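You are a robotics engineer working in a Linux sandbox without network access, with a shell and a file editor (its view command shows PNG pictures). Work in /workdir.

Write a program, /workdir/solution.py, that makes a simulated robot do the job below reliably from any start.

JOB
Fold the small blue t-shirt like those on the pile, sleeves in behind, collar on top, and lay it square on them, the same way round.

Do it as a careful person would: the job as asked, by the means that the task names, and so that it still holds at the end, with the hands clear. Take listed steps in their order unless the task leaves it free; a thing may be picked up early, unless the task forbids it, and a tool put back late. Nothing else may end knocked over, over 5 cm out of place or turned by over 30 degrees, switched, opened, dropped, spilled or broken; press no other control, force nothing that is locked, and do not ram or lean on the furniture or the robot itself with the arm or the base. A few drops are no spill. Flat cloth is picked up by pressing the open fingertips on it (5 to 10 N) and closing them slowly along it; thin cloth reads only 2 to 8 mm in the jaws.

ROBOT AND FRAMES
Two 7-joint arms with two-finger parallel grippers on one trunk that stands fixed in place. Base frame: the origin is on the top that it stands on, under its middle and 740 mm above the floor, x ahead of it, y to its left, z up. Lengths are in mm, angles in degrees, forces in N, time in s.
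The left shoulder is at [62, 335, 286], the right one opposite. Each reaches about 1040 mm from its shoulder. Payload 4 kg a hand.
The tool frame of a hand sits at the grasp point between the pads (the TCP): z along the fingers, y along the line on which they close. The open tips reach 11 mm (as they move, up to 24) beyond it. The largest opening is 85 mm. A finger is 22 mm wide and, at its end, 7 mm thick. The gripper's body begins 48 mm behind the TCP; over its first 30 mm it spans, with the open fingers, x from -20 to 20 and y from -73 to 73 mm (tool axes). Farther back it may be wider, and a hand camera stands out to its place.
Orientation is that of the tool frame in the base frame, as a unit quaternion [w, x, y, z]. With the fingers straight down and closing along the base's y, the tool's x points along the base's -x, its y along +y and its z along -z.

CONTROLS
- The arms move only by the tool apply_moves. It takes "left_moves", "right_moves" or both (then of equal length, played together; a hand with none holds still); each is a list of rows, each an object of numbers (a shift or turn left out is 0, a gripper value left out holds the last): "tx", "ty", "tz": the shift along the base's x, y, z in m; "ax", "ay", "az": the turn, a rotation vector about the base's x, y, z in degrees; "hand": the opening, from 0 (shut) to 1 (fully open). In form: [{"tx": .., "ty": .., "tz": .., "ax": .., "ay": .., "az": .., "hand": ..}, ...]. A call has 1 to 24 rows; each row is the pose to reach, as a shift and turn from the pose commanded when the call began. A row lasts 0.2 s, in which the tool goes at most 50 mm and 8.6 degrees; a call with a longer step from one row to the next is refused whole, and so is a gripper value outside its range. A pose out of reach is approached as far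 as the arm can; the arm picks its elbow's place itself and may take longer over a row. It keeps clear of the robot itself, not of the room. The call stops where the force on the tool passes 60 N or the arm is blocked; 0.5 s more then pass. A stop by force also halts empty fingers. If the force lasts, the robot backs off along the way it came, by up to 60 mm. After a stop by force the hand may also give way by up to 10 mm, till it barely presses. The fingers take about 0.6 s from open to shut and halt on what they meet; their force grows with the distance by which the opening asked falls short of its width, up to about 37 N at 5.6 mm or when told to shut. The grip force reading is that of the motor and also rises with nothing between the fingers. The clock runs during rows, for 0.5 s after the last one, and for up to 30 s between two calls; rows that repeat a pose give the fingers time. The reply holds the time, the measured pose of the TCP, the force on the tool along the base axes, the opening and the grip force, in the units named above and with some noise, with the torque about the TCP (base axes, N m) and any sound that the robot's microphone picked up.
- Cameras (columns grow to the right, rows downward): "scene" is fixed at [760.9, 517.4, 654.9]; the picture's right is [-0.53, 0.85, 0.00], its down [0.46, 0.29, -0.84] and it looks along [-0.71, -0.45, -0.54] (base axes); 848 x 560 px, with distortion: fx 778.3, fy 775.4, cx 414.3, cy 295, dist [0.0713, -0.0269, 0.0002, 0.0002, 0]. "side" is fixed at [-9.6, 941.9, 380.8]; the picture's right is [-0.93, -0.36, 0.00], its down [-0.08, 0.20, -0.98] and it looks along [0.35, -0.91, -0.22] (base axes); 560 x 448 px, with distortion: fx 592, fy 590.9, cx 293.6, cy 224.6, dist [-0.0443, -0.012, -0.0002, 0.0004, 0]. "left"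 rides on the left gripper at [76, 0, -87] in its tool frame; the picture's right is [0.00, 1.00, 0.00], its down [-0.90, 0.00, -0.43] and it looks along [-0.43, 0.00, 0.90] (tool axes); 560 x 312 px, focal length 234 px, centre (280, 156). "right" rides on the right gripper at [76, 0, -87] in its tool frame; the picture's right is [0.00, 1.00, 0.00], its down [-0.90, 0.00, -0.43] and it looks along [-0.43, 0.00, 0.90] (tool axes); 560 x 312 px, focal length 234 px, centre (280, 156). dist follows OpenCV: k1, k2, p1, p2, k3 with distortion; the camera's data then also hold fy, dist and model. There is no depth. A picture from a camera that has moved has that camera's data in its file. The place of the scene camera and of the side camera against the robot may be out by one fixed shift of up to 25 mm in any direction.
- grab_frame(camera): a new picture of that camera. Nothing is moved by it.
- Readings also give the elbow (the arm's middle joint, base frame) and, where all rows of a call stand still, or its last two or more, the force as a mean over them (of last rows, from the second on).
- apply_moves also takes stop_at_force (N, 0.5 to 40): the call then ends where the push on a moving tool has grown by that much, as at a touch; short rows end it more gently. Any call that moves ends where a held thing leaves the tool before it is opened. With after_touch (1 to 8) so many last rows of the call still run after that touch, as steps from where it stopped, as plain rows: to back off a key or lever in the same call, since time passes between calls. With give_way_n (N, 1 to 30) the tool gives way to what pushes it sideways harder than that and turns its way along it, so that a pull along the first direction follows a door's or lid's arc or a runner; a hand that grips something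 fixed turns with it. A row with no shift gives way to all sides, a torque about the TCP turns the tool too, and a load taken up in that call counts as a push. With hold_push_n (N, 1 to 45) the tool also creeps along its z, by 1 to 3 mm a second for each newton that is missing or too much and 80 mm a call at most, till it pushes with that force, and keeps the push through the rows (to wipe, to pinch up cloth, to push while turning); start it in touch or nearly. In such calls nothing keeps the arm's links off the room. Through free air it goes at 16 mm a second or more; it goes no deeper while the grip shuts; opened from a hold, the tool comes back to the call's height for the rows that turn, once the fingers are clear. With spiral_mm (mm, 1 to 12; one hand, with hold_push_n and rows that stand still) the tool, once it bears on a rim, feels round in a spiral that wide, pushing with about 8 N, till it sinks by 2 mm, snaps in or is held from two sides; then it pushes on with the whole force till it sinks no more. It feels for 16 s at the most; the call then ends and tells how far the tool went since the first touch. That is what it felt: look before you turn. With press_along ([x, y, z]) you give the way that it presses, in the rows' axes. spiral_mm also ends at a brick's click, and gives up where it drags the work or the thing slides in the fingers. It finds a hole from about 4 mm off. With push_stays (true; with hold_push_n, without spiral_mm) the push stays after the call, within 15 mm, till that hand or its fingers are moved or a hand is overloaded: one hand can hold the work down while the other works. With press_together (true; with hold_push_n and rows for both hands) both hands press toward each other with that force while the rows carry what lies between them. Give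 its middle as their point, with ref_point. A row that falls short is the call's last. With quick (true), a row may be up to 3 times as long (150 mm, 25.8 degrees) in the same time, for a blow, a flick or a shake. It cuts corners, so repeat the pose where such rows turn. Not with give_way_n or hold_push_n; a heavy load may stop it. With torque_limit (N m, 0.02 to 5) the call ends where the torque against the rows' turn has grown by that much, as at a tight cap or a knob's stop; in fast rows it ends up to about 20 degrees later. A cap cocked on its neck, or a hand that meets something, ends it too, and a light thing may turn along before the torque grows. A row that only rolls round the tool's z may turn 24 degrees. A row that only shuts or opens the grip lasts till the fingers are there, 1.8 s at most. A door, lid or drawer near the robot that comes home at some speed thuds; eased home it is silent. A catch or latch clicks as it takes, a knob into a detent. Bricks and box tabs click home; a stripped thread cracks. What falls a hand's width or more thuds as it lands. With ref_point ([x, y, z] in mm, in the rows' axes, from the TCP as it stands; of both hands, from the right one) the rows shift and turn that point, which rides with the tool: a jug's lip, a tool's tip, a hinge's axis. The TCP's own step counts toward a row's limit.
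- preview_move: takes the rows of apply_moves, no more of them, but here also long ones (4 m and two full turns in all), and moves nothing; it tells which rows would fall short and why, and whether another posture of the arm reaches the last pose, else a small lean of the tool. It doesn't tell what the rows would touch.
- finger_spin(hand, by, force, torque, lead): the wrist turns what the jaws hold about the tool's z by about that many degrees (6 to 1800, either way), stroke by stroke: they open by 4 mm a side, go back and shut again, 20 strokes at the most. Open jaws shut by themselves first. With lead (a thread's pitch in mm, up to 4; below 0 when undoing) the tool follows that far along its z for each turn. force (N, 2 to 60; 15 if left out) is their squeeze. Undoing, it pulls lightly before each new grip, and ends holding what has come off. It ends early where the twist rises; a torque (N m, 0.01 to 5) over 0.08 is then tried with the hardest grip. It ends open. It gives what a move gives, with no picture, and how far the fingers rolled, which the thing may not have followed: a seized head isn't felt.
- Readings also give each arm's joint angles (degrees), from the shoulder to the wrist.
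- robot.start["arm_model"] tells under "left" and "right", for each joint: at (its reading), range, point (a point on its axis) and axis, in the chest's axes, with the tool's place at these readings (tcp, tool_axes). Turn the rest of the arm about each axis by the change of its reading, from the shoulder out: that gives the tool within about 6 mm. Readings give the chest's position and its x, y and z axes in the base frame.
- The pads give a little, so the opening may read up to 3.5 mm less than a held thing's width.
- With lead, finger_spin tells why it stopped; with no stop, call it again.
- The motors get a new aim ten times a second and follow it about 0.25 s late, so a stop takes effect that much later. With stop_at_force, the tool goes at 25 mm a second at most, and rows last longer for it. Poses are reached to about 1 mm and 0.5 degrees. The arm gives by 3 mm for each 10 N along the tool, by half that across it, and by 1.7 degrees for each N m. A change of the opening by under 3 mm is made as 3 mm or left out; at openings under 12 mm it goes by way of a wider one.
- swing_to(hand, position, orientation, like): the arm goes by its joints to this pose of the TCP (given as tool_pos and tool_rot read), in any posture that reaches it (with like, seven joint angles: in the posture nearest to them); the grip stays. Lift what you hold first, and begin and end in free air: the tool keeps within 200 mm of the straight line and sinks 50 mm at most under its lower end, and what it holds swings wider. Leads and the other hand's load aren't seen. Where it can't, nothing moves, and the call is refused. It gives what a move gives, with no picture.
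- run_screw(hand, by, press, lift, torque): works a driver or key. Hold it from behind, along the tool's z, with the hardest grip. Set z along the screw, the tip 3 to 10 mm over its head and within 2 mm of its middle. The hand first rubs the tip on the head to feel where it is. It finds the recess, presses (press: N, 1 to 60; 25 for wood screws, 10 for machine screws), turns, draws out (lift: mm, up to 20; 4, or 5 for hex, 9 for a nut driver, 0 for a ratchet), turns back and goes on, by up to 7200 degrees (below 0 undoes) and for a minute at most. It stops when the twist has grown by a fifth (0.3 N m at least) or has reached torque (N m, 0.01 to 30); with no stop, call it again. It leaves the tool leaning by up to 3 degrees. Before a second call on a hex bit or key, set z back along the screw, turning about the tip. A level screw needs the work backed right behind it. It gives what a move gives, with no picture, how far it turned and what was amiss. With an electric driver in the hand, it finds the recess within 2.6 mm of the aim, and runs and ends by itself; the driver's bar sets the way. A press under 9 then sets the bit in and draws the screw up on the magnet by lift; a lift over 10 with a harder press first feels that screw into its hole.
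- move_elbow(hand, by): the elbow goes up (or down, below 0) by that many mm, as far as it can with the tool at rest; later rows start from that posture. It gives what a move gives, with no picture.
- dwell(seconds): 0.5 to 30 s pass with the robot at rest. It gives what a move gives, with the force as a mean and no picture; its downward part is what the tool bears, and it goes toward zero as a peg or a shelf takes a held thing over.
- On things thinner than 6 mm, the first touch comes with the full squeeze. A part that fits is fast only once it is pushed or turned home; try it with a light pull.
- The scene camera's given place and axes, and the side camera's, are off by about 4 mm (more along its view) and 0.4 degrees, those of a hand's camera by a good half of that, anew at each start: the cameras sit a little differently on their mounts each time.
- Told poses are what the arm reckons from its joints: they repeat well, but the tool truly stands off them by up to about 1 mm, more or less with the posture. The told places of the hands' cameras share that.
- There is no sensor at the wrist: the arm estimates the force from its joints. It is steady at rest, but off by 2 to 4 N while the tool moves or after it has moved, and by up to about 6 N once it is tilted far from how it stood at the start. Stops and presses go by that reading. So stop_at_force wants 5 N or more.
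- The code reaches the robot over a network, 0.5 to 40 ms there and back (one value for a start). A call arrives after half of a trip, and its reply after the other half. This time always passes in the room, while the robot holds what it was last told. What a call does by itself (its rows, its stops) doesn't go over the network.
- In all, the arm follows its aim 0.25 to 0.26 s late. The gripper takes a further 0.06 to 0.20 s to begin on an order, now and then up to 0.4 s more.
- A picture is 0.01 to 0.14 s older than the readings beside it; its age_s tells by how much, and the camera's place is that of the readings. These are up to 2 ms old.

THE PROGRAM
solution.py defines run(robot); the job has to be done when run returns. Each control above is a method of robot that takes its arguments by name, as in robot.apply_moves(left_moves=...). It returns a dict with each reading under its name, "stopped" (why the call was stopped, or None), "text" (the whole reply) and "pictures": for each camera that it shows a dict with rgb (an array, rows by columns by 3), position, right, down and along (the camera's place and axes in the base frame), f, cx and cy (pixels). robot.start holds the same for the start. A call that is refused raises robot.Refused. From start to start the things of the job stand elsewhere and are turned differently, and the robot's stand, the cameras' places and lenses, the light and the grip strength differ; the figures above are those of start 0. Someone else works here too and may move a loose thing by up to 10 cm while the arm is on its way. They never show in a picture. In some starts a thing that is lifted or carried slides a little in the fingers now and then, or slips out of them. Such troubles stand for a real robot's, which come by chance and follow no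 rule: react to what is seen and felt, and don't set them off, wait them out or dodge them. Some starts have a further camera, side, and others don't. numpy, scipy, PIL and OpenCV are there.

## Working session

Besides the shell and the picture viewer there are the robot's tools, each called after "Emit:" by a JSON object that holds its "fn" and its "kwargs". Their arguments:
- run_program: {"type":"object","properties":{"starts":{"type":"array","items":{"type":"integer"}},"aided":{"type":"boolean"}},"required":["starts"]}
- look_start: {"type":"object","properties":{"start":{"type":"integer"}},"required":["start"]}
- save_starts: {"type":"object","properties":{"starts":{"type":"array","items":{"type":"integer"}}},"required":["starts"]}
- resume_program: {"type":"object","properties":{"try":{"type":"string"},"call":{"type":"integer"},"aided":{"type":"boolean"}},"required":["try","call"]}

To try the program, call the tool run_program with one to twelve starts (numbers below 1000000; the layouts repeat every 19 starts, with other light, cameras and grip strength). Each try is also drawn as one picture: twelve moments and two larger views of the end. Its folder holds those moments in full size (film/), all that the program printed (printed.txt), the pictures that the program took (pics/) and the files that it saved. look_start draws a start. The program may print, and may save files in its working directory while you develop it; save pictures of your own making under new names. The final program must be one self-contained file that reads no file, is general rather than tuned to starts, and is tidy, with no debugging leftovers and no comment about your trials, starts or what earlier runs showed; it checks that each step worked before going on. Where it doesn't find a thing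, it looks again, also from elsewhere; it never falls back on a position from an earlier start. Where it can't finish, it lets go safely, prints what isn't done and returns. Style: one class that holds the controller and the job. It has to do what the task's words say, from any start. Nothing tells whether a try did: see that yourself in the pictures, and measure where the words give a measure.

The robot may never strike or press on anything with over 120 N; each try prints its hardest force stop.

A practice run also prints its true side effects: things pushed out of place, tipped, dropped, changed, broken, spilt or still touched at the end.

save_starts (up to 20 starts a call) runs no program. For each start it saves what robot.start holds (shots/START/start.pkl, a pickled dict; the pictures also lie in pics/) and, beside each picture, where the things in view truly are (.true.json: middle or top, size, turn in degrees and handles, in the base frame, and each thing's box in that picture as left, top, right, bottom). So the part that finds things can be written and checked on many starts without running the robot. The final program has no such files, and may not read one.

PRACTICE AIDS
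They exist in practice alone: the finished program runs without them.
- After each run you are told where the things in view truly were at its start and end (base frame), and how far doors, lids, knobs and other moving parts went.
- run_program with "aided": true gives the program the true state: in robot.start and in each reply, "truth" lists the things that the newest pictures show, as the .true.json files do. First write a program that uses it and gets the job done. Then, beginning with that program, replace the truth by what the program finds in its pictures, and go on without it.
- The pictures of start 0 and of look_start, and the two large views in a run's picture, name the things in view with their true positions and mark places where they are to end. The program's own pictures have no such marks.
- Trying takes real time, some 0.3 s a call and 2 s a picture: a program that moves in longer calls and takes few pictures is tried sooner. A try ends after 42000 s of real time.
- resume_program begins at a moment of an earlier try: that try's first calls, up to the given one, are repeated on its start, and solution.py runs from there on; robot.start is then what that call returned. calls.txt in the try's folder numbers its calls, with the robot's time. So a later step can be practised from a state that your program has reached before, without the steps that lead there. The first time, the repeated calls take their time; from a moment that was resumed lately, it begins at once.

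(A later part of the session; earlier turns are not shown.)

Emit:
{"fn": "run_program", "kwargs": {"starts": [0,3,4,9,16,17], "aided": true}}

```text
start 0: the program ran to its end; ended at 99 s after 44 calls; force stops 0; side effects: old tee is still touched; picture: runs/005_start0/film.png
truly, at the start (base frame, mm): small blue t-shirt middle [222.0, 213.0, 26.0], its own corners (two of the hem, then the upper outer ends) [[206.0, 223.0, 1.0], [229.0, 160.0, 1.0], [244.0, 121.0, 5.0], [170.0, 297.0, 1.0]], the middle of its top edge [202.0, 100.0, 1.0], 24% lying open; folded old t-shirt middle [164.0, 520.0, 31.0], turned 91.0 degrees; folded old t-shirt middle [165.0, 528.0, 10.0], turned 89.0 degrees
truly, at the end (base frame, mm): small blue t-shirt middle [237.0, -41.0, 51.0], its own corners (two of the hem, then the upper outer ends) [[225.0, -66.0, 123.0], [241.0, -91.0, 216.0], [249.0, 79.0, 3.0], [201.0, -82.0, 1.0]], the middle of its top edge [292.0, -50.0, 1.0], 18% lying open

.
.
.
.
.
.
.
.
.
.
.
.
.
.
.
.
.
.
.
.
.
.
.
.
.
.
.
.
.
.
.
.
.
.
.
.
.
.
.
.
.
.
.
.
.
.
.
.
.
.
.
.
.
.
.
.
.
.
.
.
.
.
.
.
.
.
.
.
.
.
.
.
.
.
.
.
.
.
.
.
.
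.
.
.
.
.
.
.
.
.
.
.
.
.
.
.
.
.
.
.
.
.
.
.
.
.
.
.
.
.
.
.
.
.
.
.
.
.
.
.
.
.
.
.
.
.
.
.
.
.
.
.
.
.
.
.
.
.
.
.
.
.
.
.
.
.
.
.
.
.
.
.
.
.
.
.
.
.
.
.
.
.
.
.
.
.
.
.
.
.
.
.
.
.
.
.
.
.
.
.
.
.
.
.
.
.
.
.
.
.
.
.
.
.
.
.
.
.
.
.
.
.
.
.
.
.
.
.
.
.
.
.
.
.
.
.
.
.
.
.
.
.
.
.
.
.
.
.
.
.
.
.
.
.
.
.
.
.
.
.
.
.
.
.
.
.
.
.
.
.
.
.
.
.
.
.
.
.
.
.
.
.
.
.
.
.
.
.
.
.
.
.
.
.
.
.
.
.
.
.
.
.
.
.
.
.
.
.
.
.
.
.
.
.
.
.
.
.
.
.
.
.
.
.
.
.
.
.
.
.
.
.
.
.
.
.
.
.
.
.
.
.
.
.
.
.
.
.
.
.
.
.
.
.
.
.
.
.
.
.
.
.
.
.
.
.
.
.
.
.
.
.
.
.
.
.
.
.
.
.
.
.
.
.
.
.
.
.
.
.
.
.
.
.
.
.
.
.
.
.
.
.
.
.
.
.
.
.
.
.
.
.
.
.
.
.
.
.
.
.
.
.
.
.
.
.
.
.
.
.
.
.
.
.
.
.
.
.
.
.
.
.
.
.
.
.
.
.
.
.
.
.
.
.
.
.
.
.
.
.
.
.
.
.
.
.
.
.
.
.
.
.
.
.
.
.
.
.
.
.
.
.
.
.
.
.
.
.
.
.
.
.
.
.
.
.
.
.
.
.
.
.
.
.
.
.
.
.
.
.
.
.
.
.
.
.
.
.
.
.
.
.
.
.
.
.
.
.
.
.
.
.
.
.
.
.
.
.
.
.
.
.
.
.
.
.
.
.
.
.
.
.
.
.
.
.
.
.
.
.
.
.
.
.
.
.
.
.
.
.
.
.
.
.
.
.
.
.
.
.
.
.
.
.
.
.
.
.
.
.
.
.
.
.
.
.
.
.
.
.
.
.
.
.
.
.
.
.
.
.
.
.
.
.
.
.
.
.
.
.
.
.
.
.
.
.
.
.
.
.
.
.
.
.
.
.
.
.
.
.
.
.
.
.
.
.
.
.
.
.
.
.
.
.
.
.
.
.
.
.
.
.
.
.
.
.
.
.
.
.
.
.
.
.
.
.
.
.
.
.
.
.
.
.
.
.
.
.
.
.
.
.
.
.
.
.
.
.
.
.
.
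.
.
.
.
.
.
.
.
.
.
.
.
.
.
.
.
.
.
.
.
.
.
.
.
.
.
.
.
.
.
.
.
.
.
.
.
.
.
.
.
.
.
.
.
.
.
.
.
.
.
.
.
.
.
.
.
.
.
.
.
.
.
.
.
.
.
.
.
.
.
.
.
.
.
.
.
.
.
.
.
.
.
.
.
.
.
.
.
.
.
.
.
.
.
.
.
.
.
.
.
.
.
.
.
.
.
.
.
.
.
.
.
.
.
.
.
.
.
.
.
.
.
.
.
.
.
.
.
.
.
.
.
.
.
.
.
.
.
.
.
.
.
.
.
.
.
.
.
.
.
.
.
.
.
.
.
.
.
.
.
.
.
.
.
.
.
.
.
.
.
.
.
.
.
.
.
.
.
.
.
.
.
.
.
.
.
.
.
.
.
.
.
.
.
.
.
.
.
.
.
.
.
.
.
.
.
.
.
.
.
.
.
.
.
.
.
.
.
.
.
.
.
.
.
.
.
.
.
.
.
.
.
.
.
.
.
.
.
.
.
.
.
.
.
.
.
.
.
.
.
.
.
.
.
.
.
.
.
.
.
.
.
.
.
.
.
.
.
.
.
.
.
.
.
.
.
.
.
.
.
.
.
.
.
.
.
.
.
.
.
.
.
.
.
.
.
.
.
.
.
.
.
.
.
.
.
.
.
.
.
.
.
.
.
.
.
.
.
.
.
.
.
.
.
.
.
.
.
.
.
.
.
.
.
.
.
.
.
.
.
.
.
.
.
.
.
.
.
.
.
.
.
.
.
.
.
.
.
.
.
.
.
.
.
.
.
.
.
.
.
.
.
.
.
.
.
.
.
.
.
.
.
.
.
.
.
.
.
.
.
.
.
.
.
.
.
.
.
.
.
.
.
.
.
.
.
.
.
.
.
.
.
.
.
.
.
.
.
.
.
.
.
.
.
.
.
.
.
.
.
.
.
.
.
.
.
.
.
.
.
.
.
.
.
.
.
.
.
.
.
.
.
.
.
.
.
.
.
.
.
.
.
.
.
.
.
.
.
.
.
.
.
.
.
.
.
.
.
.
.
.
.
.
.
.
.
.
.
.
.
.
.
.
.
.
.
.
.
.
.
.
.
.
.
.
.
.
.
.
.
.
.
.
.
.
.
.
.
.
.
.
.
.
.
.
.
.
.
.
.
.
.
.
.
.
.
.
.
.
.
.
.
.
.
.
.
.
.
.
.
.
.
.
.
.
.
.
.
.
.
.
.
.
.
.
.
.
.

start 3: the program ran to its end; ended at 86 s after 44 calls; force stops 0; side effects: old tee is still touched; picture: runs/005_start3/film.png
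truly, at the start (base frame, mm): small blue t-shirt middle [250.0, 113.0, 26.0], its own corners (two of the hem, then the upper outer ends) [[234.0, 124.0, 1.0], [253.0, 60.0, 1.0], [266.0, 20.0, 5.0], [204.0, 201.0, 1.0]], the middle of its top edge [222.0, 2.0, 1.0], 24% lying open; folded old t-shirt middle [164.0, 520.0, 31.0], turned 91.0 degrees; folded old t-shirt middle [164.0, 528.0, 10.0], turned 89.0 degrees
truly, at the end (base frame, mm): small blue t-shirt middle [290.0, -47.0, 153.0], its own corners (two of the hem, then the upper outer ends) [[239.0, -90.0, 228.0], [418.0, 59.0, 336.0], [383.0, 27.0, 38.0], [333.0, -85.0, 51.0]], the middle of its top edge [295.0, -86.0, 16.0], 13% lying open

.
.
.
.
.
.
.
.
.
.
.
.
.
.
.
.
.
.
.
.
.
.
.
.
.
.
.
.
.
.
.
.
.
.
.
.
.
.
.
.
.
.
.
.
.
.
.
.
.
.
.
.
.
.
.
.
.
.
.
.
.
.
.
.
.
.
.
.
.
.
.
.
.
.
.
.
.
.
.
.
.
.
.
.
.
.
.
.
.
.
.
.
.
.
.
.
.
.
.
.
.
.
.
.
.
.
.
.
.
.
.
.
.
.
.
.
.
.
.
.
.
.
.
.
.
.
.
.
.
.
.
.
.
.
.
.
.
.
.
.
.
.
.
.
.
.
.
.
.
.
.
.
.
.
.
.
.
.
.
.
.
.
.
.
.
.
.
.
.
.
.
.
.
.
.
.
.
.
.
.
.
.
.
.
.
.
.
.
.
.
.
.
.
.
.
.
.
.
.
.
.
.
.
.
.
.
.
.
.
.
.
.
.
.
.
.
.
.
.
.
.
.
.
.
.
.
.
.
.
.
.
.
.
.
.
.
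.
.
.
.
.
.
.
.
.
.
.
.
.
.
.
.
.
.
.
.
.
.
.
.
.
.
.
.
.
.
.
.
.
.
.
.
.
.
.
.
.
.
.
.
.
.
.
.
.
.
.
.
.
.
.
.
.
.
.
.
.
.
.
.
.
.
.
.
.
.
.
.
.
.
.
.
.
.
.
.
.
.
.
.
.
.
.
.
.
.
.
.
.
.
.
.
.
.
.
.
.
.
.
.
.
.
.
.
.
.
.
.
.
.
.
.
.
.
.
.
.
.
.
.
.
.
.
.
.
.
.
.
.
.
.
.
.
.
.
.
.
.
.
.
.
.
.
.
.
.
.
.
.
.
.
.
.
.
.
.
.
.
.
.
.
.
.
.
.
.
.
.
.
.
.
.
.
.
.
.
.
.
.
.
.
.
.
.
.
.
.
.
.
.
.
.
.
.
.
.
.
.
.
.
.
.
.
.
.
.
.
.
.
.
.
.
.
.
.
.
.
.
.
.
.
.
.
.
.
.
.
.
.
.
.
.
.
.
.
.
.
.
.
.
.
.
.
.
.
.
.
.
.
.
.
.
.
.
.
.
.
.
.
.
.
.
.
.
.
.
.
.
.
.
.
.
.
.
.
.
.
.
.
.
.
.
.
.
.
.
.
.
.
.
.
.
.
.
.
.
.
.
.
.
.
.
.
.
.
.
.
.
.
.
.
.
.
.
.
.
.
.
.
.
.
.
.
.
.
.
.
.
.
.
.
.
.
.
.
.
.
.
.
.
.
.
.
.
.
.
.
.
.
.
.
.
.
.
.
.
.
.
.
.
.
.
.
.
.
.
.
.
.
.
.
.
.
.
.
.
.
.
.
.
.
.
.
.
.
.
.
.
.
.
.
.
.
.
.
.
.
.
.
.
.
.
.
.
.
.
.
.
.
.
.
.
.
.
.
.
.
.
.
.
.
.
.
.
.
.
.
.
.
.
.
.
.
.
.
.
.
.
.
.
.
.
.
.
.
.
.
.
.
.
.
.
.
.
.
.
.
.
.
.
.
.
.
.
.
.
.
.
.
.
.
.
.
.
.
.
.
.
.
.
.
.
.
.
.
.
.
.
.
.
.
.
.
.
.
.
.
.
.
.
.
.
.
.
.
.
.
.
.
.
.
.
.
.
.
.
.
.
.
.
.
.
.
.
.
.
.
.
.
.
.
.
.
.
.
.
.
.
.
.
.
.
.
.
.
.
.
.
.
.
.
.
.
.
.
.
.
.
.
.
.
.
.
.
.
.
.
.
.
.
.
.
.
.
.
.
.
.
.
.
.
.
.
.
.
.
.
.
.
.
.
.
.
.
.
.
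.
.
.
.
.
.
.
.
.
.
.
.
.
.
.
.
.
.
.
.
.
.
.
.
.
.
.
.
.
.
.
.
.
.
.
.
.
.
.
.
.
.
.
.
.
.
.
.
.
.
.
.
.
.
.
.
.
.
.
.
.
.
.
.
.
.
.
.
.
.
.
.
.
.
.
.
.
.
.
.
.
.
.
.
.
.
.
.
.
.
.
.
.
.
.
.
.
.
.
.
.
.
.
.
.
.
.
.
.
.
.
.
.
.
.
.
.
.
.
.
.
.
.
.
.
.
.
.
.
.
.
.
.
.
.
.
.
.
.
.
.
.
.
.
.
.
.
.
.
.
.
.
.
.
.
.
.
.
.
.
.
.
.
.
.
.
.
.
.
.
.
.
.
.
.
.
.
.
.
.
.
.
.
.
.
.
.
.
.
.
.
.
.
.
.
.
.
.
.
.
.
.
.
.
.
.
.
.
.
.
.
.
.
.
.
.
.
.
.
.
.
.
.
.
.
.
.
.
.
.
.
.
.
.
.
.
.
.
.
.
.
.
.
.
.
.
.
.
.
.
.
.
.
.
.
.
.
.
.
.
.
.
.
.
.
.
.
.
.
.
.
.
.
.
.
.
.
.
.
.
.
.
.
.
.
.
.
.
.
.
.
.
.
.
.
.
.
.
.
.
.
.
.
.
.
.
.
.
.
.
.
.
.
.
.
.
.
.
.
.
.
.
.
.
.
.
.
.
.
.
.
.
.
.
.
.
.
.
.
.
.
.
.
.
.
.
.
.
.
.
.
.
.
.
.
.
.
.
.
.
.
.
.
.
.
.
.
.
.
.
.
.
.
.
.
.
.
.
.
.
.
.
.
.
.
.
.
.
.
.
.
.
.
.
.
.
.
.
.
.
.
.
.
.
.
.
.
.
.
.
.
.
.

start 4: the program ran to its end; ended at 84 s after 46 calls; force stops 0; side effects: none; picture: runs/005_start4/film.png
truly, at the start (base frame, mm): small blue t-shirt middle [261.0, 206.0, 26.0], its own corners (two of the hem, then the upper outer ends) [[242.0, 210.0, 1.0], [284.0, 158.0, 1.0], [310.0, 125.0, 5.0], [185.0, 270.0, 1.0]], the middle of its top edge [277.0, 92.0, 1.0], 23% lying open; folded old t-shirt middle [164.0, 520.0, 31.0], turned 91.0 degrees; folded old t-shirt middle [165.0, 528.0, 10.0], turned 89.0 degrees
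truly, at the end (base frame, mm): small blue t-shirt middle [261.0, 208.0, 23.0], its own corners (two of the hem, then the upper outer ends) [[244.0, 210.0, 1.0], [287.0, 161.0, 1.0], [314.0, 129.0, 6.0], [185.0, 271.0, 1.0]], the middle of its top edge [282.0, 99.0, 3.0], 25% lying open; folded old t-shirt middle [164.0, 520.0, 31.0], turned 91.0 degrees; folded old t-shirt middle [165.0, 528.0, 10.0], turned 89.0 degrees

.
.
.
.
.
.
.
.
.
.
.
.
.
.
.
.
.
.
.
.
.
.
.
.
.
.
.
.
.
.
.
.
.
.
.
.
.
.
.
.
.
.
.
.
.
.
.
.
.
.
.
.
.
.
.
.
.
.
.
.
.
.
.
.
.
.
.
.
.
.
.
.
.
.
.
.
.
.
.
.
.
.
.
.
.
.
.
.
.
.
.
.
.
.
.
.
.
.
.
.
.
.
.
.
.
.
.
.
.
.
.
.
.
.
.
.
.
.
.
.
.
.
.
.
.
.
.
.
.
.
.
.
.
.
.
.
.
.
.
.
.
.
.
.
.
.
.
.
.
.
.
.
.
.
.
.
.
.
.
.
.
.
.
.
.
.
.
.
.
.
.
.
.
.
.
.
.
.
.
.
.
.
.
.
.
.
.
.
.
.
.
.
.
.
.
.
.
.
.
.
.
.
.
.
.
.
.
.
.
.
.
.
.
.
.
.
.
.
.
.
.
.
.
.
.
.
.
.
.
.
.
.
.
.
.
.
.
.
.
.
.
.
.
.
.
.
.
.
.
.
.
.
.
.
.
.
.
.
.
.
.
.
.
.
.
.
.
.
.
.
.
.
.
.
.
.
.
.
.
.
.
.
.
.
.
.
.
.
.
.
.
.
.
.
.
.
.
.
.
.
.
.
.
.
.
.
.
.
.
.
.
.
.
.
.
.
.
.
.
.
.
.
.
.
.
.
.
.
.
.
.
.
.
.
.
.
.
.
.
.
.
.
.
.
.
.
.
.
.
.
.
.
.
.
.
.
.
.
.
.
.
.
.
.
.
.
.
.
.
.
.
.
.
.
.
.
.
.
.
.
.
.
.
.
.
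.
.
.
.
.
.
.
.
.
.
.
.
.
.
.
.
.
.
.
.
.
.
.
.
.
.
.
.
.
.
.
.
.
.
.
.
.
.
.
.
.
.
.
.
.
.
.
.
.
.
.
.
.
.
.
.
.
.
.
.
.
.
.
.
.
.
.
.
.
.
.
.
.
.
.
.
.
.
.
.
.
.
.
.
.
.
.
.
.
.
.
.
.
.
.
.
.
.
.
.
.
.
.
.
.
.
.
.
.
.
.
.
.
.
.
.
.
.
.
.
.
.
.
.
.
.
.
.
.
.
.
.
.
.
.
.
.
.
.
.
.
.
.
.
.
.
.
.
.
.
.
.
.
.
.
.
.
.
.
.
.
.
.
.
.
.
.
.
.
.
.
.
.
.
.
.
.
.
.
.
.
.
.
.
.
.
.
.
.
.
.
.
.
.
.
.
.
.
.
.
.
.
.
.
.
.
.
.
.
.
.
.
.
.
.
.
.
.
.
.
.
.
.
.
.
.
.
.
.
.
.
.
.
.
.
.
.
.
.
.
.
.
.
.
.
.
.
.
.
.
.
.
.
.
.
.
.
.
.
.
.
.
.
.
.
.
.
.
.
.
.
.
.
.
.
.
.
.
.
.
.
.
.
.
.
.
.
.
.
.
.
.
.
.
.
.
.
.
.
.
.
.
.
.
.
.
.
.
.
.
.
.
.
.
.
.
.
.
.
.
.
.
.
.
.
.
.
.
.
.
.
.
.
.
.
.
.
.
.
.
.
.
.
.
.
.
.
.
.
.
.
.
.
.
.
.
.
.
.
.
.
.
.
.
.
.
.
.
.
.
.
.
.
.
.
.
.
.
.
.
.
.
.
.
.
.
.
.
.
.
.
.
.
.
.
.
.
.
.
.
.
.
.
.
.
.
.
.
.
.
.
.
.
.
.
.
.
.
.
.
.
.
.
.
.
.
.
.
.
.
.
.
.
.
.
.
.
.
.
.
.
.
.
.
.
.
.
.
.
.
.
.
.
.
.
.
.
.
.
.
.
.
.
.
.
.
.
.
.
.
.
.
.
.
.
.
.
.
.
.
.
.
.
.
.
.
.
.
.
.
.
.
.
.
.
.
.
.
.
.
.
.
.
.
.
.
.
.
.
.
.
.
.
.
.
.
.
.
.
.
.
.
.
.
.
.
.
.
.
.
.
.
.
.
.
.
.
.
.
.
.
.
.
.
.
.
.
.
.
.
.
.
.
.
.
.
.
.
.
.
.
.
.
.
.
.
.
.
.
.
.
.
.
.
.
.
.
.
.
.
.
.
.
.
.
.
.
.
.
.
.
.
.
.
.
.
.
.
.
.
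.
.
.
.
.
.
.
.
.
.
.
.
.
.
.
.
.
.
.
.
.
.
.
.
.
.
.
.
.
.
.
.
.
.
.
.
.
.
.
.
.
.
.
.
.
.
.
.
.
.
.
.
.
.
.
.
.
.
.
.
.
.
.
.
.
.
.
.
.
.
.
.
.
.
.
.
.
.
.
.
.
.
.
.
.
.
.
.
.
.
.
.
.
.
.
.
.
.
.
.
.
.
.
.
.
.
.
.
.
.
.
.
.
.
.
.
.
.
.
.
.
.
.
.
.
.
.
.
.
.
.
.
.
.
.
.
.
.
.
.
.
.
.
.
.
.
.
.
.
.
.
.
.
.
.
.
.
.
.
.
.
.
.
.
.
.
.
.
.
.
.
.
.
.
.
.
.
.
.
.
.
.
.
.
.
.
.
.
.
.
.
.
.
.
.
.
.
.
.
.
.
.
.
.
.
.
.
.
.
.
.
.
.
.
.
.
.
.
.
.
.
.
.
.
.
.
.
.
.
.
.
.
.
.
.
.
.
.
.
.
.
.
.
.
.
.
.
.
.
.
.
.
.
.
.
.
.
.
.
.
.
.
.
.

start 9: the program ran to its end; ended at 83 s after 44 calls; force stops 0; side effects: old tee is still touched; picture: runs/005_start9/film.png
truly, at the start (base frame, mm): small blue t-shirt middle [234.0, 135.0, 26.0], its own corners (two of the hem, then the upper outer ends) [[217.0, 145.0, 1.0], [241.0, 82.0, 1.0], [256.0, 43.0, 5.0], [181.0, 219.0, 1.0]], the middle of its top edge [215.0, 22.0, 1.0], 24% lying open; folded old t-shirt middle [164.0, 520.0, 31.0], turned 91.0 degrees; folded old t-shirt middle [164.0, 528.0, 10.0], turned 89.0 degrees
truly, at the end (base frame, mm): small blue t-shirt middle [342.0, 70.0, 128.0], its own corners (two of the hem, then the upper outer ends) [[243.0, -81.0, 213.0], [431.0, 144.0, 334.0], [427.0, 191.0, 50.0], [227.0, -16.0, 4.0]], the middle of its top edge [382.0, 24.0, 8.0], 19% lying open

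.
.
.
.
.
.
.
.
.
.
.
.
.
.
.
.
.
.
.
.
.
.
.
.
.
.
.
.
.
.
.
.
.
.
.
.
.
.
.
.
.
.
.
.
.
.
.
.
.
.
.
.
.
.
.
.
.
.
.
.
.
.
.
.
.
.
.
.
.
.
.
.
.
.
.
.
.
.
.
.
.
.
.
.
.
.
.
.
.
.
.
.
.
.
.
.
.
.
.
.
.
.
.
.
.
.
.
.
.
.
.
.
.
.
.
.
.
.
.
.
.
.
.
.
.
.
.
.
.
.
.
.
.
.
.
.
.
.
.
.
.
.
.
.
.
.
.
.
.
.
.
.
.
.
.
.
.
.
.
.
.
.
.
.
.
.
.
.
.
.
.
.
.
.
.
.
.
.
.
.
.
.
.
.
.
.
.
.
.
.
.
.
.
.
.
.
.
.
.
.
.
.
.
.
.
.
.
.
.
.
.
.
.
.
.
.
.
.
.
.
.
.
.
.
.
.
.
.
.
.
.
.
.
.
.
.
.
.
.
.
.
.
.
.
.
.
.
.
.
.
.
.
.
.
.
.
.
.
.
.
.
.
.
.
.
.
.
.
.
.
.
.
.
.
.
.
.
.
.
.
.
.
.
.
.
.
.
.
.
.
.
.
.
.
.
.
.
.
.
.
.
.
.
.
.
.
.
.
.
.
.
.
.
.
.
.
.
.
.
.
.
.
.
.
.
.
.
.
.
.
.
.
.
.
.
.
.
.
.
.
.
.
.
.
.
.
.
.
.
.
.
.
.
.
.
.
.
.
.
.
.
.
.
.
.
.
.
.
.
.
.
.
.
.
.
.
.
.
.
.
.
.
.
.
.
.
.
.
.
.
.
.
.
.
.
.
.
.
.
.
.
.
.
.
.
.
.
.
.
.
.
.
.
.
.
.
.
.
.
.
.
.
.
.
.
.
.
.
.
.
.
.
.
.
.
.
.
.
.
.
.
.
.
.
.
.
.
.
.
.
.
.
.
.
.
.
.
.
.
.
.
.
.
.
.
.
.
.
.
.
.
.
.
.
.
.
.
.
.
.
.
.
.
.
.
.
.
.
.
.
.
.
.
.
.
.
.
.
.
.
.
.
.
.
.
.
.
.
.
.
.
.
.
.
.
.
.
.
.
.
.
.
.
.
.
.
.
.
.
.
.
.
.
.
.
.
.
.
.
.
.
.
.
.
.
.
.
.
.
.
.
.
.
.
.
.
.
.
.
.
.
.
.
.
.
.
.
.
.
.
.
.
.
.
.
.
.
.
.
.
.
.
.
.
.
.
.
.
.
.
.
.
.
.
.
.
.
.
.
.
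.
.
.
.
.
.
.
.
.
.
.
.
.
.
.
.
.
.
.
.
.
.
.
.
.
.
.
.
.
.
.
.
.
.
.
.
.
.
.
.
.
.
.
.
.
.
.
.
.
.
.
.
.
.
.
.
.
.
.
.
.
.
.
.
.
.
.
.
.
.
.
.
.
.
.
.
.
.
.
.
.
.
.
.
.
.
.
.
.
.
.
.
.
.
.
.
.
.
.
.
.
.
.
.
.
.
.
.
.
.
.
.
.
.
.
.
.
.
.
.
.
.
.
.
.
.
.
.
.
.
.
.
.
.
.
.
.
.
.
.
.
.
.
.
.
.
.
.
.
.
.
.
.
.
.
.
.
.
.
.
.
.
.
.
.
.
.
.
.
.
.
.
.
.
.
.
.
.
.
.
.
.
.
.
.
.
.
.
.
.
.
.
.
.
.
.
.
.
.
.
.
.
.
.
.
.
.
.
.
.
.
.
.
.
.
.
.
.
.
.
.
.
.
.
.
.
.
.
.
.
.
.
.
.
.
.
.
.
.
.
.
.
.
.
.
.
.
.
.
.
.
.
.
.
.
.
.
.
.
.
.
.
.
.
.
.
.
.
.
.
.
.
.
.
.
.
.
.
.
.
.
.
.
.
.
.
.
.
.
.
.
.
.
.
.
.
.
.
.
.
.
.
.
.
.
.
.
.
.
.
.
.
.
.
.
.
.
.
.
.
.
.
.
.
.
.
.
.
.
.
.
.
.
.
.
.
.
.
.
.
.
.
.
.
.
.
.
.
.
.
.
.
.
.
.
.
.
.
.
.
.
.
.
.
.
.
.
.
.
.
.
.
.
.
.
.
.
.
.
.
.
.
.
.
.
.
.
.
.
.
.
.
.
.
.
.
.
.
.
.
.
.
.
.
.
.
.
.
.
.
.
.
.
.
.
.
.
.
.
.
.
.
.
.
.
.
.
.
.
.
.
.
.
.
.
.
.
.
.
.
.
.
.
.
.
.
.
.
.
.
.
.
.
.
.
.
.
.
.
.
.
.
.
.
.
.
.
.
.
.
.
.
.
.
.
.
.
.
.
.
.
.
.
.
.
.
.
.
.
.
.
.
.
.
.
.
.
.
.
.
.
.
.
.
.
.
.
.
.
.
.
.
.
.
.
.
.
.
.
.
.
.
.
.
.
.
.
.
.
.
.
.
.
.
.
.
.
.
.
.
.
.
.
.
.
.
.
.
.
.
.
.
.
.
.
.
.
.
.
.
.
.
.
.
.
.
.
.
.
.
.
.
.
.
.
.
.
.
.
.
.
.
.
.
.
.
.
.
.
.
.
.
.
.
.
.
.
.
.
.
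.
.
.
.
.
.
.
.
.
.
.
.
.
.
.
.
.
.
.
.
.
.
.
.
.
.
.
.
.
.
.
.
.
.
.
.
.
.
.
.
.
.
.
.
.
.
.
.
.

start 16: the program ran to its end; ended at 81 s after 45 calls; force stops 0; side effects: old tee is still touched; picture: runs/005_start16/film.png
truly, at the start (base frame, mm): small blue t-shirt middle [300.0, 199.0, 26.0], its own corners (two of the hem, then the upper outer ends) [[283.0, 206.0, 1.0], [313.0, 147.0, 1.0], [332.0, 109.0, 5.0], [239.0, 276.0, 1.0]], the middle of its top edge [293.0, 84.0, 1.0], 24% lying open; folded old t-shirt middle [214.0, 520.0, 31.0], turned 91.0 degrees; folded old t-shirt middle [215.0, 528.0, 10.0], turned 89.0 degrees
truly, at the end (base frame, mm): small blue t-shirt middle [234.0, -90.0, 104.0], its own corners (two of the hem, then the upper outer ends) [[249.0, -89.0, 223.0], [172.0, -54.0, 2.0], [228.0, -86.0, 1.0], [333.0, -53.0, 1.0]], the middle of its top edge [271.0, -105.0, 52.0], 14% lying open; folded old t-shirt middle [214.0, 520.0, 31.0], turned 91.0 degrees; folded old t-shirt middle [215.0, 528.0, 10.0], turned 89.0 degrees

.
.
.
.
.
.
.
.
.
.
.
.
.
.
.
.
.
.
.
.
.
.
.
.
.
.
.
.
.
.
.
.
.
.
.
.
.
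.
.
.
.
.
.
.
.
.
.
.
.
.
.
.
.
.
.
.
.
.
.
.
.
.
.
.
.
.
.
.
.
.
.
.
.
.
.
.
.
.
.
.
.
.
.
.
.
.
.
.
.
.
.
.
.
.
.
.
.
.
.
.
.
.
.
.
.
.
.
.
.
.
.
.
.
.
.
.
.
.
.
.
.
.
.
.
.
.
.
.
.
.
.
.
.
.
.
.
.
.
.
.
.
.
.
.
.
.
.
.
.
.
.
.
.
.
.
.
.
.
.
.
.
.
.
.
.
.
.
.
.
.
.
.
.
.
.
.
.
.
.
.
.
.
.
.
.
.
.
.
.
.
.
.
.
.
.
.
.
.
.
.
.
.
.
.
.
.
.
.
.
.
.
.
.
.
.
.
.
.
.
.
.
.
.
.
.
.
.
.
.
.
.
.
.
.
.
.
.
.
.
.
.
.
.
.
.
.
.
.
.
.
.
.
.
.
.
.
.
.
.
.
.
.
.
.
.
.
.
.
.
.
.
.
.
.
.
.
.
.
.
.
.
.
.
.
.
.
.
.
.
.
.
.
.
.
.
.
.
.
.
.
.
.
.
.
.
.
.
.
.
.
.
.
.
.
.
.
.
.
.
.
.
.
.
.
.
.
.
.
.
.
.
.
.
.
.
.
.
.
.
.
.
.
.
.
.
.
.
.
.
.
.
.
.
.
.
.
.
.
.
.
.
.
.
.
.
.
.
.
.
.
.
.
.
.
.
.
.
.
.
.
.
.
.
.
.
.
.
.
.
.
.
.
.
.
.
.
.
.
.
.
.
.
.
.
.
.
.
.
.
.
.
.
.
.
.
.
.
.
.
.
.
.
.
.
.
.
.
.
.
.
.
.
.
.
.
.
.
.
.
.
.
.
.
.
.
.
.
.
.
.
.
.
.
.
.
.
.
.
.
.
.
.
.
.
.
.
.
.
.
.
.
.
.
.
.
.
.
.
.
.
.
.
.
.
.
.
.
.
.
.
.
.
.
.
.
.
.
.
.
.
.
.
.
.
.
.
.
.
.
.
.
.
.
.
.
.
.
.
.
.
.
.
.
.
.
.
.
.
.
.
.
.
.
.
.
.
.
.
.
.
.
.
.
.
.
.
.
.
.
.
.
.
.
.
.
.
.
.
.
.
.
.
.
.
.
.
.
.
.
.
.
.
.
.
.
.
.
.
.
.
.
.
.
.
.
.
.
.
.
.
.
.
.
.
.
.
.
.
.
.
.
.
.
.
.
.
.
.
.
.
.
.
.
.
.
.
.
.
.
.
.
.
.
.
.
.
.
.
.
.
.
.
.
.
.
.
.
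.
.
.
.
.
.
.
.
.
.
.
.
.
.
.
.
.
.
.
.
.
.
.
.
.
.
.
.
.
.
.
.
.
.
.
.
.
.
.
.
.
.
.
.
.
.
.
.
.
.
.
.
.
.
.
.
.
.
.
.
.
.
.
.
.
.
.
.
.
.
.
.
.
.
.
.
.
.
.
.
.
.
.
.
.
.
.
.
.
.
.
.
.
.
.
.
.
.
.
.
.
.
.
.
.
.
.
.
.
.
.
.
.
.
.
.
.
.
.
.
.
.
.
.
.
.
.
.
.
.
.
.
.
.
.
.
.
.
.
.
.
.
.
.
.
.
.
.
.
.
.
.
.
.
.
.
.
.
.
.
.
.
.
.
.
.
.
.
.
.
.
.
.
.
.
.
.
.
.
.
.
.
.
.
.
.
.
.
.
.
.
.
.
.
.
.
.
.
.
.
.
.
.
.
.
.
.
.
.
.
.
.
.
.
.
.
.
.
.
.
.
.
.
.
.
.
.
.
.
.
.
.
.
.
.
.
.
.
.
.
.
.
.
.
.
.
.
.
.
.
.
.
.
.
.
.
.
.
.
.
.
.
.
.
.
.
.
.
.
.
.
.
.
.
.
.
.
.
.
.
.
.
.
.
.
.
.
.
.
.
.
.
.
.
.
.
.
.
.
.
.
.
.
.
.
.
.
.
.
.
.
.
.
.
.
.
.
.
.
.
.
.
.
.
.
.
.
.
.
.
.
.
.
.
.
.
.
.
.
.
.
.
.
.
.
.
.
.
.
.
.
.
.
.
.
.
.
.
.
.
.
.
.
.
.
.
.
.
.
.
.
.
.
.
.
.
.
.
.
.
.
.
.
.
.
.
.
.
.
.
.
.
.
.
.
.
.
.
.
.
.
.
.
.
.
.
.
.
.
.
.
.
.
.
.
.
.
.
.
.
.
.
.
.
.
.
.
.
.
.
.
.
.
.
.
.
.
.
.
.
.
.
.
.
.
.
.
.
.
.
.
.
.
.
.
.
.
.
.
.
.
.
.
.
.
.
.
.
.
.
.
.
.
.
.
.
.
.
.
.
.
.
.
.
.
.
.
.
.
.
.
.
.
.
.
.
.
.
.
.
.
.
.
.
.
.
.
.
.
.
.
.
.
.
.
.
.
.
.
.
.
.
.
.
.
.
.
.
.
.
.
.
.
.
.
.
.
.
.
.
.
.
.
.
.
.
.
.
.
.
.
.
.
.
.
.
.
.
.
.
.
.
.
.
.
.
.
.
.
.
.
.
.
.
.
.
.
.
.
.
.
.
.
.
.
.
.
.
.
.
.
.
.
.
.
.
.
.
.
.
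.
.
.
.
.
.
.
.
.
.
.
.

start 17: the program ran to its end; ended at 90 s after 46 calls; force stops 0; side effects: none; picture: runs/005_start17/film.png
truly, at the start (base frame, mm): small blue t-shirt middle [254.0, 179.0, 26.0], its own corners (two of the hem, then the upper outer ends) [[236.0, 184.0, 1.0], [273.0, 129.0, 1.0], [297.0, 94.0, 5.0], [184.0, 249.0, 1.0]], the middle of its top edge [260.0, 64.0, 1.0], 24% lying open; folded old t-shirt middle [164.0, 520.0, 31.0], turned 91.0 degrees; folded old t-shirt middle [165.0, 528.0, 10.0], turned 89.0 degrees
truly, at the end (base frame, mm): small blue t-shirt middle [244.0, -10.0, 3.0], its own corners (two of the hem, then the upper outer ends) [[387.0, 201.0, 14.0], [102.0, 200.0, 5.0], [91.0, -95.0, 1.0], [416.0, -83.0, -48.0]], the middle of its top edge [254.0, -205.0, 3.0], 89% lying open; folded old t-shirt middle [164.0, 520.0, 31.0], turned 91.0 degrees; folded old t-shirt middle [165.0, 528.0, 10.0], turned 89.0 degrees

.
.
.
.
.
.
.
.
.
.
.
.
.
.
.
.
.
.
.
.
.
.
.
.
.
.
.
.
.
.
.
.
.
.
.
.
.
.
.
.
.
.
.
.
.
.
.
.
.
.
.
.
.
.
.
.
.
.
.
.
.
.
.
.
.
.
.
.
.
.
.
.
.
.
.
.
.
.
.
.
.
.
.
.
.
.
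.
.
.
.
.
.
.
.
.
.
.
.
.
.
.
.
.
.
.
.
.
.
.
.
.
.
.
.
.
.
.
.
.
.
.
.
.
.
.
.
.
.
.
.
.
.
.
.
.
.
.
.
.
.
.
.
.
.
.
.
.
.
.
.
.
.
.
.
.
.
.
.
.
.
.
.
.
.
.
.
.
.
.
.
.
.
.
.
.
.
.
.
.
.
.
.
.
.
.
.
.
.
.
.
.
.
.
.
.
.
.
.
.
.
.
.
.
.
.
.
.
.
.
.
.
.
.
.
.
.
.
.
.
.
.
.
.
.
.
.
.
.
.
.
.
.
.
.
.
.
.
.
.
.
.
.
.
.
.
.
.
.
.
.
.
.
.
.
.
.
.
.
.
.
.
.
.
.
.
.
.
.
.
.
.
.
.
.
.
.
.
.
.
.
.
.
.
.
.
.
.
.
.
.
.
.
.
.
.
.
.
.
.
.
.
.
.
.
.
.
.
.
.
.
.
.
.
.
.
.
.
.
.
.
.
.
.
.
.
.
.
.
.
.
.
.
.
.
.
.
.
.
.
.
.
.
.
.
.
.
.
.
.
.
.
.
.
.
.
.
.
.
.
.
.
.
.
.
.
.
.
.
.
.
.
.
.
.
.
.
.
.
.
.
.
.
.
.
.
.
.
.
.
.
.
.
.
.
.
.
.
.
.
.
.
.
.
.
.
.
.
.
.
.
.
.
.
.
.
.
.
.
.
.
.
.
.
.
.
.
.
.
.
.
.
.
.
.
.
.
.
.
.
.
.
.
.
.
.
.
.
.
.
.
.
.
.
.
.
.
.
.
.
.
.
.
.
.
.
.
.
.
.
.
.
.
.
.
.
.
.
.
.
.
.
.
.
.
.
.
.
.
.
.
.
.
.
.
.
.
.
.
.
.
.
.
.
.
.
.
.
.
.
.
.
.
.
.
.
.
.
.
.
.
.
.
.
.
.
.
.
.
.
.
.
.
.
.
.
.
.
.
.
.
.
.
.
.
.
.
.
.
.
.
.
.
.
.
.
.
.
.
.
.
.
.
.
.
.
.
.
.
.
.
.
.
.
.
.
.
.
.
.
.
.
.
.
.
.
.
.
.
.
.
.
.
.
.
.
.
.
.
.
.
.
.
.
.
.
.
.
.
.
.
.
.
.
.
.
.
.
.
.
.
.
.
.
.
.
.
.
.
.
.
.
.
.
.
.
.
.
.
.
.
.
.
.
.
.
.
.
.
.
.
.
.
.
.
.
.
.
.
.
.
.
.
.
.
.
.
.
.
.
.
.
.
.
.
.
.
.
.
.
.
.
.
.
.
.
.
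.
.
.
.
.
.
.
.
.
.
.
.
.
.
.
.
.
.
.
.
.
.
.
.
.
.
.
.
.
.
.
.
.
.
.
.
.
.
.
.
.
.
.
.
.
.
.
.
.
.
.
.
.
.
.
.
.
.
.
.
.
.
.
.
.
.
.
.
.
.
.
.
.
.
.
.
.
.
.
.
.
.
.
.
.
.
.
.
.
.
.
.
.
.
.
.
.
.
.
.
.
.
.
.
.
.
.
.
.
.
.
.
.
.
.
.
.
.
.
.
.
.
.
.
.
.
.
.
.
.
.
.
.
.
.
.
.
.
.
.
.
.
.
.
.
.
.
.
.
.
.
.
.
.
.
.
.
.
.
.
.
.
.
.
.
.
.
.
.
.
.
.
.
.
.
.
.
.
.
.
.
.
.
.
.
.
.
.
.
.
.
.
.
.
.
.
.
.
.
.
.
.
.
.
.
.
.
.
.
.
.
.
.
.
.
.
.
.
.
.
.
.
.
.
.
.
.
.
.
.
.
.
.
.
.
.
.
.
.
.
.
.
.
.
.
.
.
.
.
.
.
.
.
.
.
.
.
.
.
.
.
.
.
.
.
.
.
.
.
.
.
.
.
.
.
.
.
.
.
.
.
.
.
.
.
.
.
.
.
.
.
.
.
.
.
.
.
.
.
.
.
.
.
.
.
.
.
.
.
.
.
.
.
.
.
.
.
.
.
.
.
.
.
.
.
.
.
.
.
.
.
.
.
.
.
.
.
.
.
.
.
.
.
.
.
.
.
.
.
.
.
.
.
.
.
.
.
.
.
.
.
.
.
.
.
.
.
.
.
.
.
.
.
.
.
.
.
.
.
.
.
.
.
.
.
.
.
.
.
.
.
.
.
.
.
.
.
.
.
.
.
.
.
.
.
.
.
.
.
.
.
.
.
.
.
.
.
.
.
.
.
.
.
.
.
.
.
.
.
.
.
.
.
.
.
.
.
.
.
.
.
.
.
.
.
.
.
.
.
.
.
.
.
.
.
.
.
.
.
.
.
.
.
.
.
.
.
.
.
.
.
.
.
.
.
.
.
.
.
.
.
.
.
.
.
.
.
.
.
.
.
.
.
.
.
.
.
.
.
.
.
.
.
.
.
.
.
.
.
.
.
.
.
.
.
.
.
.
.
.
.
.
.
.
.
.
.
.
.
.
.
.
.
.
.
.
.
.
.
.
.
.
.
.
.
.
.
.
.
.
.
.
.
.
.
.
.
.
.
.
.
.
.
```

```bash
cd /workdir; ls -l runs; for d in runs/005*; do echo $d; grep -a "TRUTH\|first\|turn\|^D\|!" $d/printed.txt | sed 's/\.0//g; s/, / /g' | cut -c1-150; grep tot $d/printed.txt | tail -1; done
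```

```text
total 40
drwxr-xr-x 3 agent agent 4096 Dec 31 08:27 002_start1
drwxr-xr-x 4 agent agent 4096 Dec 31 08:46 003_start0
drwxr-xr-x 4 agent agent 4096 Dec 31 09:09 004_start0
drwxr-xr-x 4 agent agent 4096 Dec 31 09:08 004_start8
drwxr-xr-x 4 agent agent 4096 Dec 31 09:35 005_start0
drwxr-xr-x 4 agent agent 4096 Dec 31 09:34 005_start16
drwxr-xr-x 4 agent agent 4096 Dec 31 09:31 005_start17
drwxr-xr-x 4 agent agent 4096 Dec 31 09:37 005_start3
drwxr-xr-x 4 agent agent 4096 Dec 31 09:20 005_start4
drwxr-xr-x 4 agent agent 4096 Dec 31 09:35 005_start9
runs/005_start0
   TRUTH [[206 223 1] [229 160 1] [244 121 5] [170 297 1]] neck [202 100 1] open 0.24 top 73
first right [229.71865433  93.21213605] 17.33923852915187
   TRUTH [[206 97 117] [279 103 142] [262 179 356] [284 40 284]] neck [266 96 531] open 0.11 top 548
   TRUTH [[154 59 8] [278 45 4] [299 -144 43] [228 -187 1]] neck [274 -354 4] open 0.44 top 47
   TRUTH [[294 109 473] [247 136 331] [202 129 108] [261 12 180]] neck [329 41 73] open 0.15 top 547
   TRUTH [[298 108 472] [258 150 332] [204 146 108] [250 22 178]] neck [322 46 71] open 0.14 top 546
   TRUTH [[295 109 472] [248 145 332] [197 131 107] [263 18 177]] neck [330 54 70] open 0.14 top 546
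turn 144.5829447235326
   TRUTH [[257 97 465] [241 40 343] [310 -7 111] [357 120 172]] neck [284 136 68] open 0.15 top 550
   TRUTH [[258 95 465] [246 36 343] [318 -5 112] [352 124 172]] neck [277 135 67] open 0.14 top 550
   TRUTH [[254 101 465] [247 46 343] [296 -6 111] [354 115 172]] neck [287 136 67] open 0.14 top 550
D 205.4389325178144
   TRUTH [[272 29 417] [279 -108 428] [232 -81 128] [242 -12 71]] neck [320 -103 20] open 0.15 top 455
     ! left hand out of reach approached as far as the arm can: row 8 (row 8: the arm would meet the other arm; short by 22 mm and 4 degrees)
   TRUTH [[181 -268 393] [323 -261 409] [318 -325 109] [193 -360 69]] neck [300 -245 2] open 0.15 top 434
   TRUTH [[229 25 312] [241 -1 406] [271 69 78] [203 -82 1]] neck [293 -50 1] open 0.15 top 419
[88.4] rows 24 q1 sim 3.9 real 72 tot 949 
runs/005_start16
   TRUTH [[283 206 1] [313 147 1] [332 109 5] [239 276 1]] neck [293 84 1] open 0.24 top 73
first right [224.14391993 290.34300557] 54.13810826567488
   TRUTH [[290 171 257] [301 47 100] [287 21 104] [246 108 530]] neck [247 19 320] open 0.14 top 555
   TRUTH [[204 -59 23] [288 102 7] [259 63 1] [277 -315 31]] neck [266 -131 2] open 0.37 top 42
   TRUTH [[228 30 282] [288 95 537] [236 118 211] [359 152 70]] neck [237 81 114] open 0.13 top 557
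   TRUTH [[247 53 275] [288 96 537] [249 126 209] [374 109 64]] neck [242 103 113] open 0.12 top 557
   TRUTH [[258 38 274] [288 95 537] [249 123 210] [356 84 60]] neck [243 95 114] open 0.13 top 557
turn 19.53665493812838
   TRUTH [[278 44 273] [288 97 538] [243 115 210] [372 110 63]] neck [249 94 113] open 0.12 top 557
   TRUTH [[273 42 274] [288 97 537] [244 114 210] [363 115 61]] neck [246 90 114] open 0.12 top 557
   TRUTH [[274 43 271] [288 97 537] [251 122 209] [323 145 62]] neck [268 103 114] open 0.11 top 557
D 268.95698026833185
   TRUTH [[281 -147 432] [282 117 416] [247 -47 204] [326 -181 199]] neck [255 -163 262] open 0.19 top 458
     ! left hand out of reach approached as far as the arm can: row 9 (row 9: the arm would meet the other arm; short by 11 mm and 2 degrees)
   TRUTH [[394 -259 412] [134 -251 396] [300 -305 184] [428 -212 177]] neck [406 -284 241] open 0.19 top 437
     ! swing refused left [340. 480. 290.  80.  -8. -55.  85.] [-52.  35.   0.  86. -26. 108. -25.] it found no way there; nothing moved
   TRUTH [[249 0 412] [167 16 169] [219 -16 162] [328 30 183]] neck [273 -24 242] open 0.13 top 423
[73.7] rows 8 q1 sim 4.6 real 113 tot 905 
runs/005_start17
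   TRUTH [[236 184 1] [273 129 1] [297 94 5] [184 249 1]] neck [260 64 1] open 0.24 top 73
first right [168.37241511 261.86657301] 52.47213551252444
     ! swing refused right [168. 262. 134.  52.   0.   0.  40.] [ 80.  48.   0.  65.  -0.  67. -27.] it found no way there; nothing moved
     ! right hand out of reach approached as far as the arm can: row 6 (row 6: the arm would meet the robot's body; short by 4 mm and 0 degrees)
   TRUTH [[296 182 264] [281 67 99] [242 83 88] [246 112 528]] neck [225 55 303] open 0.13 top 557
   TRUTH [[253 -65 22] [274 86 6] [217 46 1] [264 -344 28]] neck [285 -156 11] open 0.4 top 45
   TRUTH [[391 82 279] [287 94 539] [223 59 207] [308 -74 79]] neck [256 118 103] open 0.14 top 557
   TRUTH [[371 104 273] [287 94 539] [221 116 206] [291 -49 71]] neck [276 163 106] open 0.14 top 558
   TRUTH [[377 119 276] [286 94 539] [225 140 206] [285 -10 61]] neck [296 193 112] open 0.14 top 558
turn -1018256946302966
   TRUTH [[263 5 268] [279 92 539] [340 152 210] [220 165 57]] neck [393 78 116] open 0.14 top 555
   TRUTH [[298 8 269] [279 92 539] [320 164 210] [204 140 56]] neck [391 113 115] open 0.14 top 555
   TRUTH [[294 6 270] [279 92 538] [323 161 210] [206 143 56]] neck [389 104 114] open 0.14 top 555
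D 282.26266977375315
   TRUTH [[277 -153 440] [281 123 418] [333 106 92] [286 -189 104]] neck [298 -16 18] open 0.14 top 457
   TRUTH [[387 201 14] [102 200 5] [91 -95 1] [416 -83 -48]] neck [254 -205 3] open 0.89 top 24
   TRUTH [[387 201 14] [102 200 5] [91 -95 1] [416 -83 -48]] neck [254 -205 3] open 0.89 top 24
[78.0] rows 1 q1 sim 1.5 real 9 tot 904 
runs/005_start3
   TRUTH [[234 124 1] [253 60 1] [266 20 5] [204 201 1]] neck [222 2 1] open 0.24 top 73
first right [191.5361437  217.24588029] 312730564042649
   TRUTH [[293 174 262] [303 40 104] [259 74 90] [246 118 530]] neck [224 66 304] open 0.12 top 558
   TRUTH [[237 -47 23] [281 105 4] [210 65 1] [261 -331 28]] neck [265 -128 6] open 0.4 top 42
   TRUTH [[268 18 276] [286 95 537] [209 147 209] [355 80 96]] neck [283 150 109] open 0.13 top 558
   TRUTH [[285 37 271] [286 95 537] [227 137 207] [348 32 96]] neck [278 137 105] open 0.12 top 558
   TRUTH [[289 34 271] [286 95 537] [232 157 209] [342 48 92]] neck [285 152 107] open 0.12 top 558
turn -7.765166018425333
   TRUTH [[269 42 271] [286 94 536] [251 168 208] [330 31 92]] neck [301 149 107] open 0.11 top 558
   TRUTH [[276 40 270] [286 95 536] [255 169 208] [340 44 92]] neck [305 155 108] open 0.11 top 558
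   TRUTH [[271 36 267] [286 95 537] [246 166 208] [329 77 94]] neck [298 157 109] open 0.1 top 558
D 273.19981488750983
   TRUTH [[274 -152 438] [281 121 415] [266 -17 157] [323 -198 254]] neck [296 -146 220] open 0.18 top 462
     ! left hand out of reach approached as far as the arm can: row 9 (row 9: the arm would meet the other arm; short by 10 mm and 2 degrees)
   TRUTH [[400 -265 417] [130 -253 396] [262 -280 136] [445 -217 233]] neck [392 -243 198] open 0.17 top 440
   TRUTH [[237 -1 416] [422 62 337] [235 33 104] [312 29 235]] neck [274 0 201] open 0.15 top 424
[73.0] rows 24 q1 sim 3.9 real 114 tot 856 
runs/005_start4
   TRUTH [[242 210 1] [284 158 1] [310 125 5] [185 270 1]] neck [277 92 1] open 0.23 top 73
first right [1670444814 281.38306073] 47.712268113733174
     ! swing refused right [167. 281. 134.  48.   0.   0.  40.] [ 80.  51.   0.  60.   0.  70. -32.] it found no way there; nothing moved
     ! right hand out of reach approached as far as the arm can: row 6 (row 6: the arm would meet the robot's body; short by 28 mm and 1 degrees)
     ! right hand out of reach approached as far as the arm can: row 1 (row 1: the arm would meet the robot's body; short by 3 mm and 0 degrees)
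   TRUTH [[242 210 1] [284 158 1] [310 125 5] [185 270 1]] neck [277 92 1] open 0.23 top 73
   TRUTH [[242 210 1] [284 158 1] [310 125 5] [185 270 1]] neck [277 92 1] open 0.23 top 73
   TRUTH [[244 210 1] [287 161 1] [314 129 6] [185 271 1]] neck [282 99 3] open 0.25 top 71
   TRUTH [[244 210 1] [287 161 1] [314 129 6] [185 271 1]] neck [282 99 3] open 0.25 top 71
   TRUTH [[244 210 1] [287 161 1] [314 129 6] [185 271 1]] neck [282 99 3] open 0.25 top 71
turn -173.453709216706
     ! right hand out of reach approached as far as the arm can: row 6 (row 6: joint 4 at its end (1 is at the shoulder); short by 22 mm and 0 degrees
   TRUTH [[244 210 1] [287 161 1] [314 129 6] [185 271 1]] neck [282 99 3] open 0.25 top 71
   TRUTH [[244 210 1] [287 161 1] [314 129 6] [185 271 1]] neck [282 99 3] open 0.25 top 71
     ! right hand out of reach approached as far as the arm can: row 1 (row 1: joint 4 at its end (1 is at the shoulder); short by 52 mm and 0 degrees
   TRUTH [[244 210 1] [287 161 1] [314 129 6] [185 271 1]] neck [282 99 3] open 0.25 top 71
D 540.9271754238033
   TRUTH [[244 210 1] [287 161 1] [314 129 6] [185 271 1]] neck [282 99 3] open 0.25 top 71
   TRUTH [[244 210 1] [287 161 1] [314 129 6] [185 271 1]] neck [282 99 3] open 0.25 top 71
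   TRUTH [[244 210 1] [287 161 1] [314 129 6] [185 271 1]] neck [282 99 3] open 0.25 top 71
[71.8] rows 4 q1 sim 2.5 real 7 tot 249 
runs/005_start9
   TRUTH [[217 145 1] [241 82 1] [256 43 5] [181 219 1]] neck [215 22 1] open 0.24 top 73
first right [169.41403988 236.39108023] 32.917167776259674
   TRUTH [[317 177 271] [305 56 110] [278 59 99] [251 107 532]] neck [231 44 314] open 0.13 top 562
   TRUTH [[231 -57 13] [264 89 4] [248 58 1] [278 -322 27]] neck [273 -136 2] open 0.39 top 39
   TRUTH [[278 19 278] [289 92 538] [234 111 215] [358 65 68]] neck [270 188 124] open 0.14 top 557
   TRUTH [[281 41 274] [289 93 538] [242 120 215] [320 52 64]] neck [301 176 124] open 0.13 top 557
   TRUTH [[296 39 272] [289 93 538] [235 122 216] [306 42 63]] neck [297 173 123] open 0.13 top 557
turn -14.697319279511902
   TRUTH [[266 44 273] [287 91 538] [252 140 216] [290 45 62]] neck [331 163 125] open 0.13 top 557
   TRUTH [[284 36 272] [288 91 538] [243 132 215] [294 44 63]] neck [317 165 123] open 0.13 top 557
   TRUTH [[284 62 269] [288 91 538] [252 141 215] [324 78 68]] neck [325 182 126] open 0.12 top 557
D 2721178036309864
   TRUTH [[279 -134 412] [280 116 416] [279 35 137] [324 -191 218]] neck [301 -139 190] open 0.17 top 457
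     ! left hand out of reach approached as far as the arm can: row 9 (row 9: the arm would meet the other arm; short by 11 mm and 2 degrees)
   TRUTH [[384 -260 392] [136 -251 398] [214 -273 113] [416 -223 188]] neck [369 -223 169] open 0.17 top 437
   TRUTH [[239 -1 395] [439 153 338] [432 173 50] [201 -31 57]] neck [352 10 2] open 0.17 top 419
[71.0] rows 24 q1 sim 3.7 real 102 tot 867 
```

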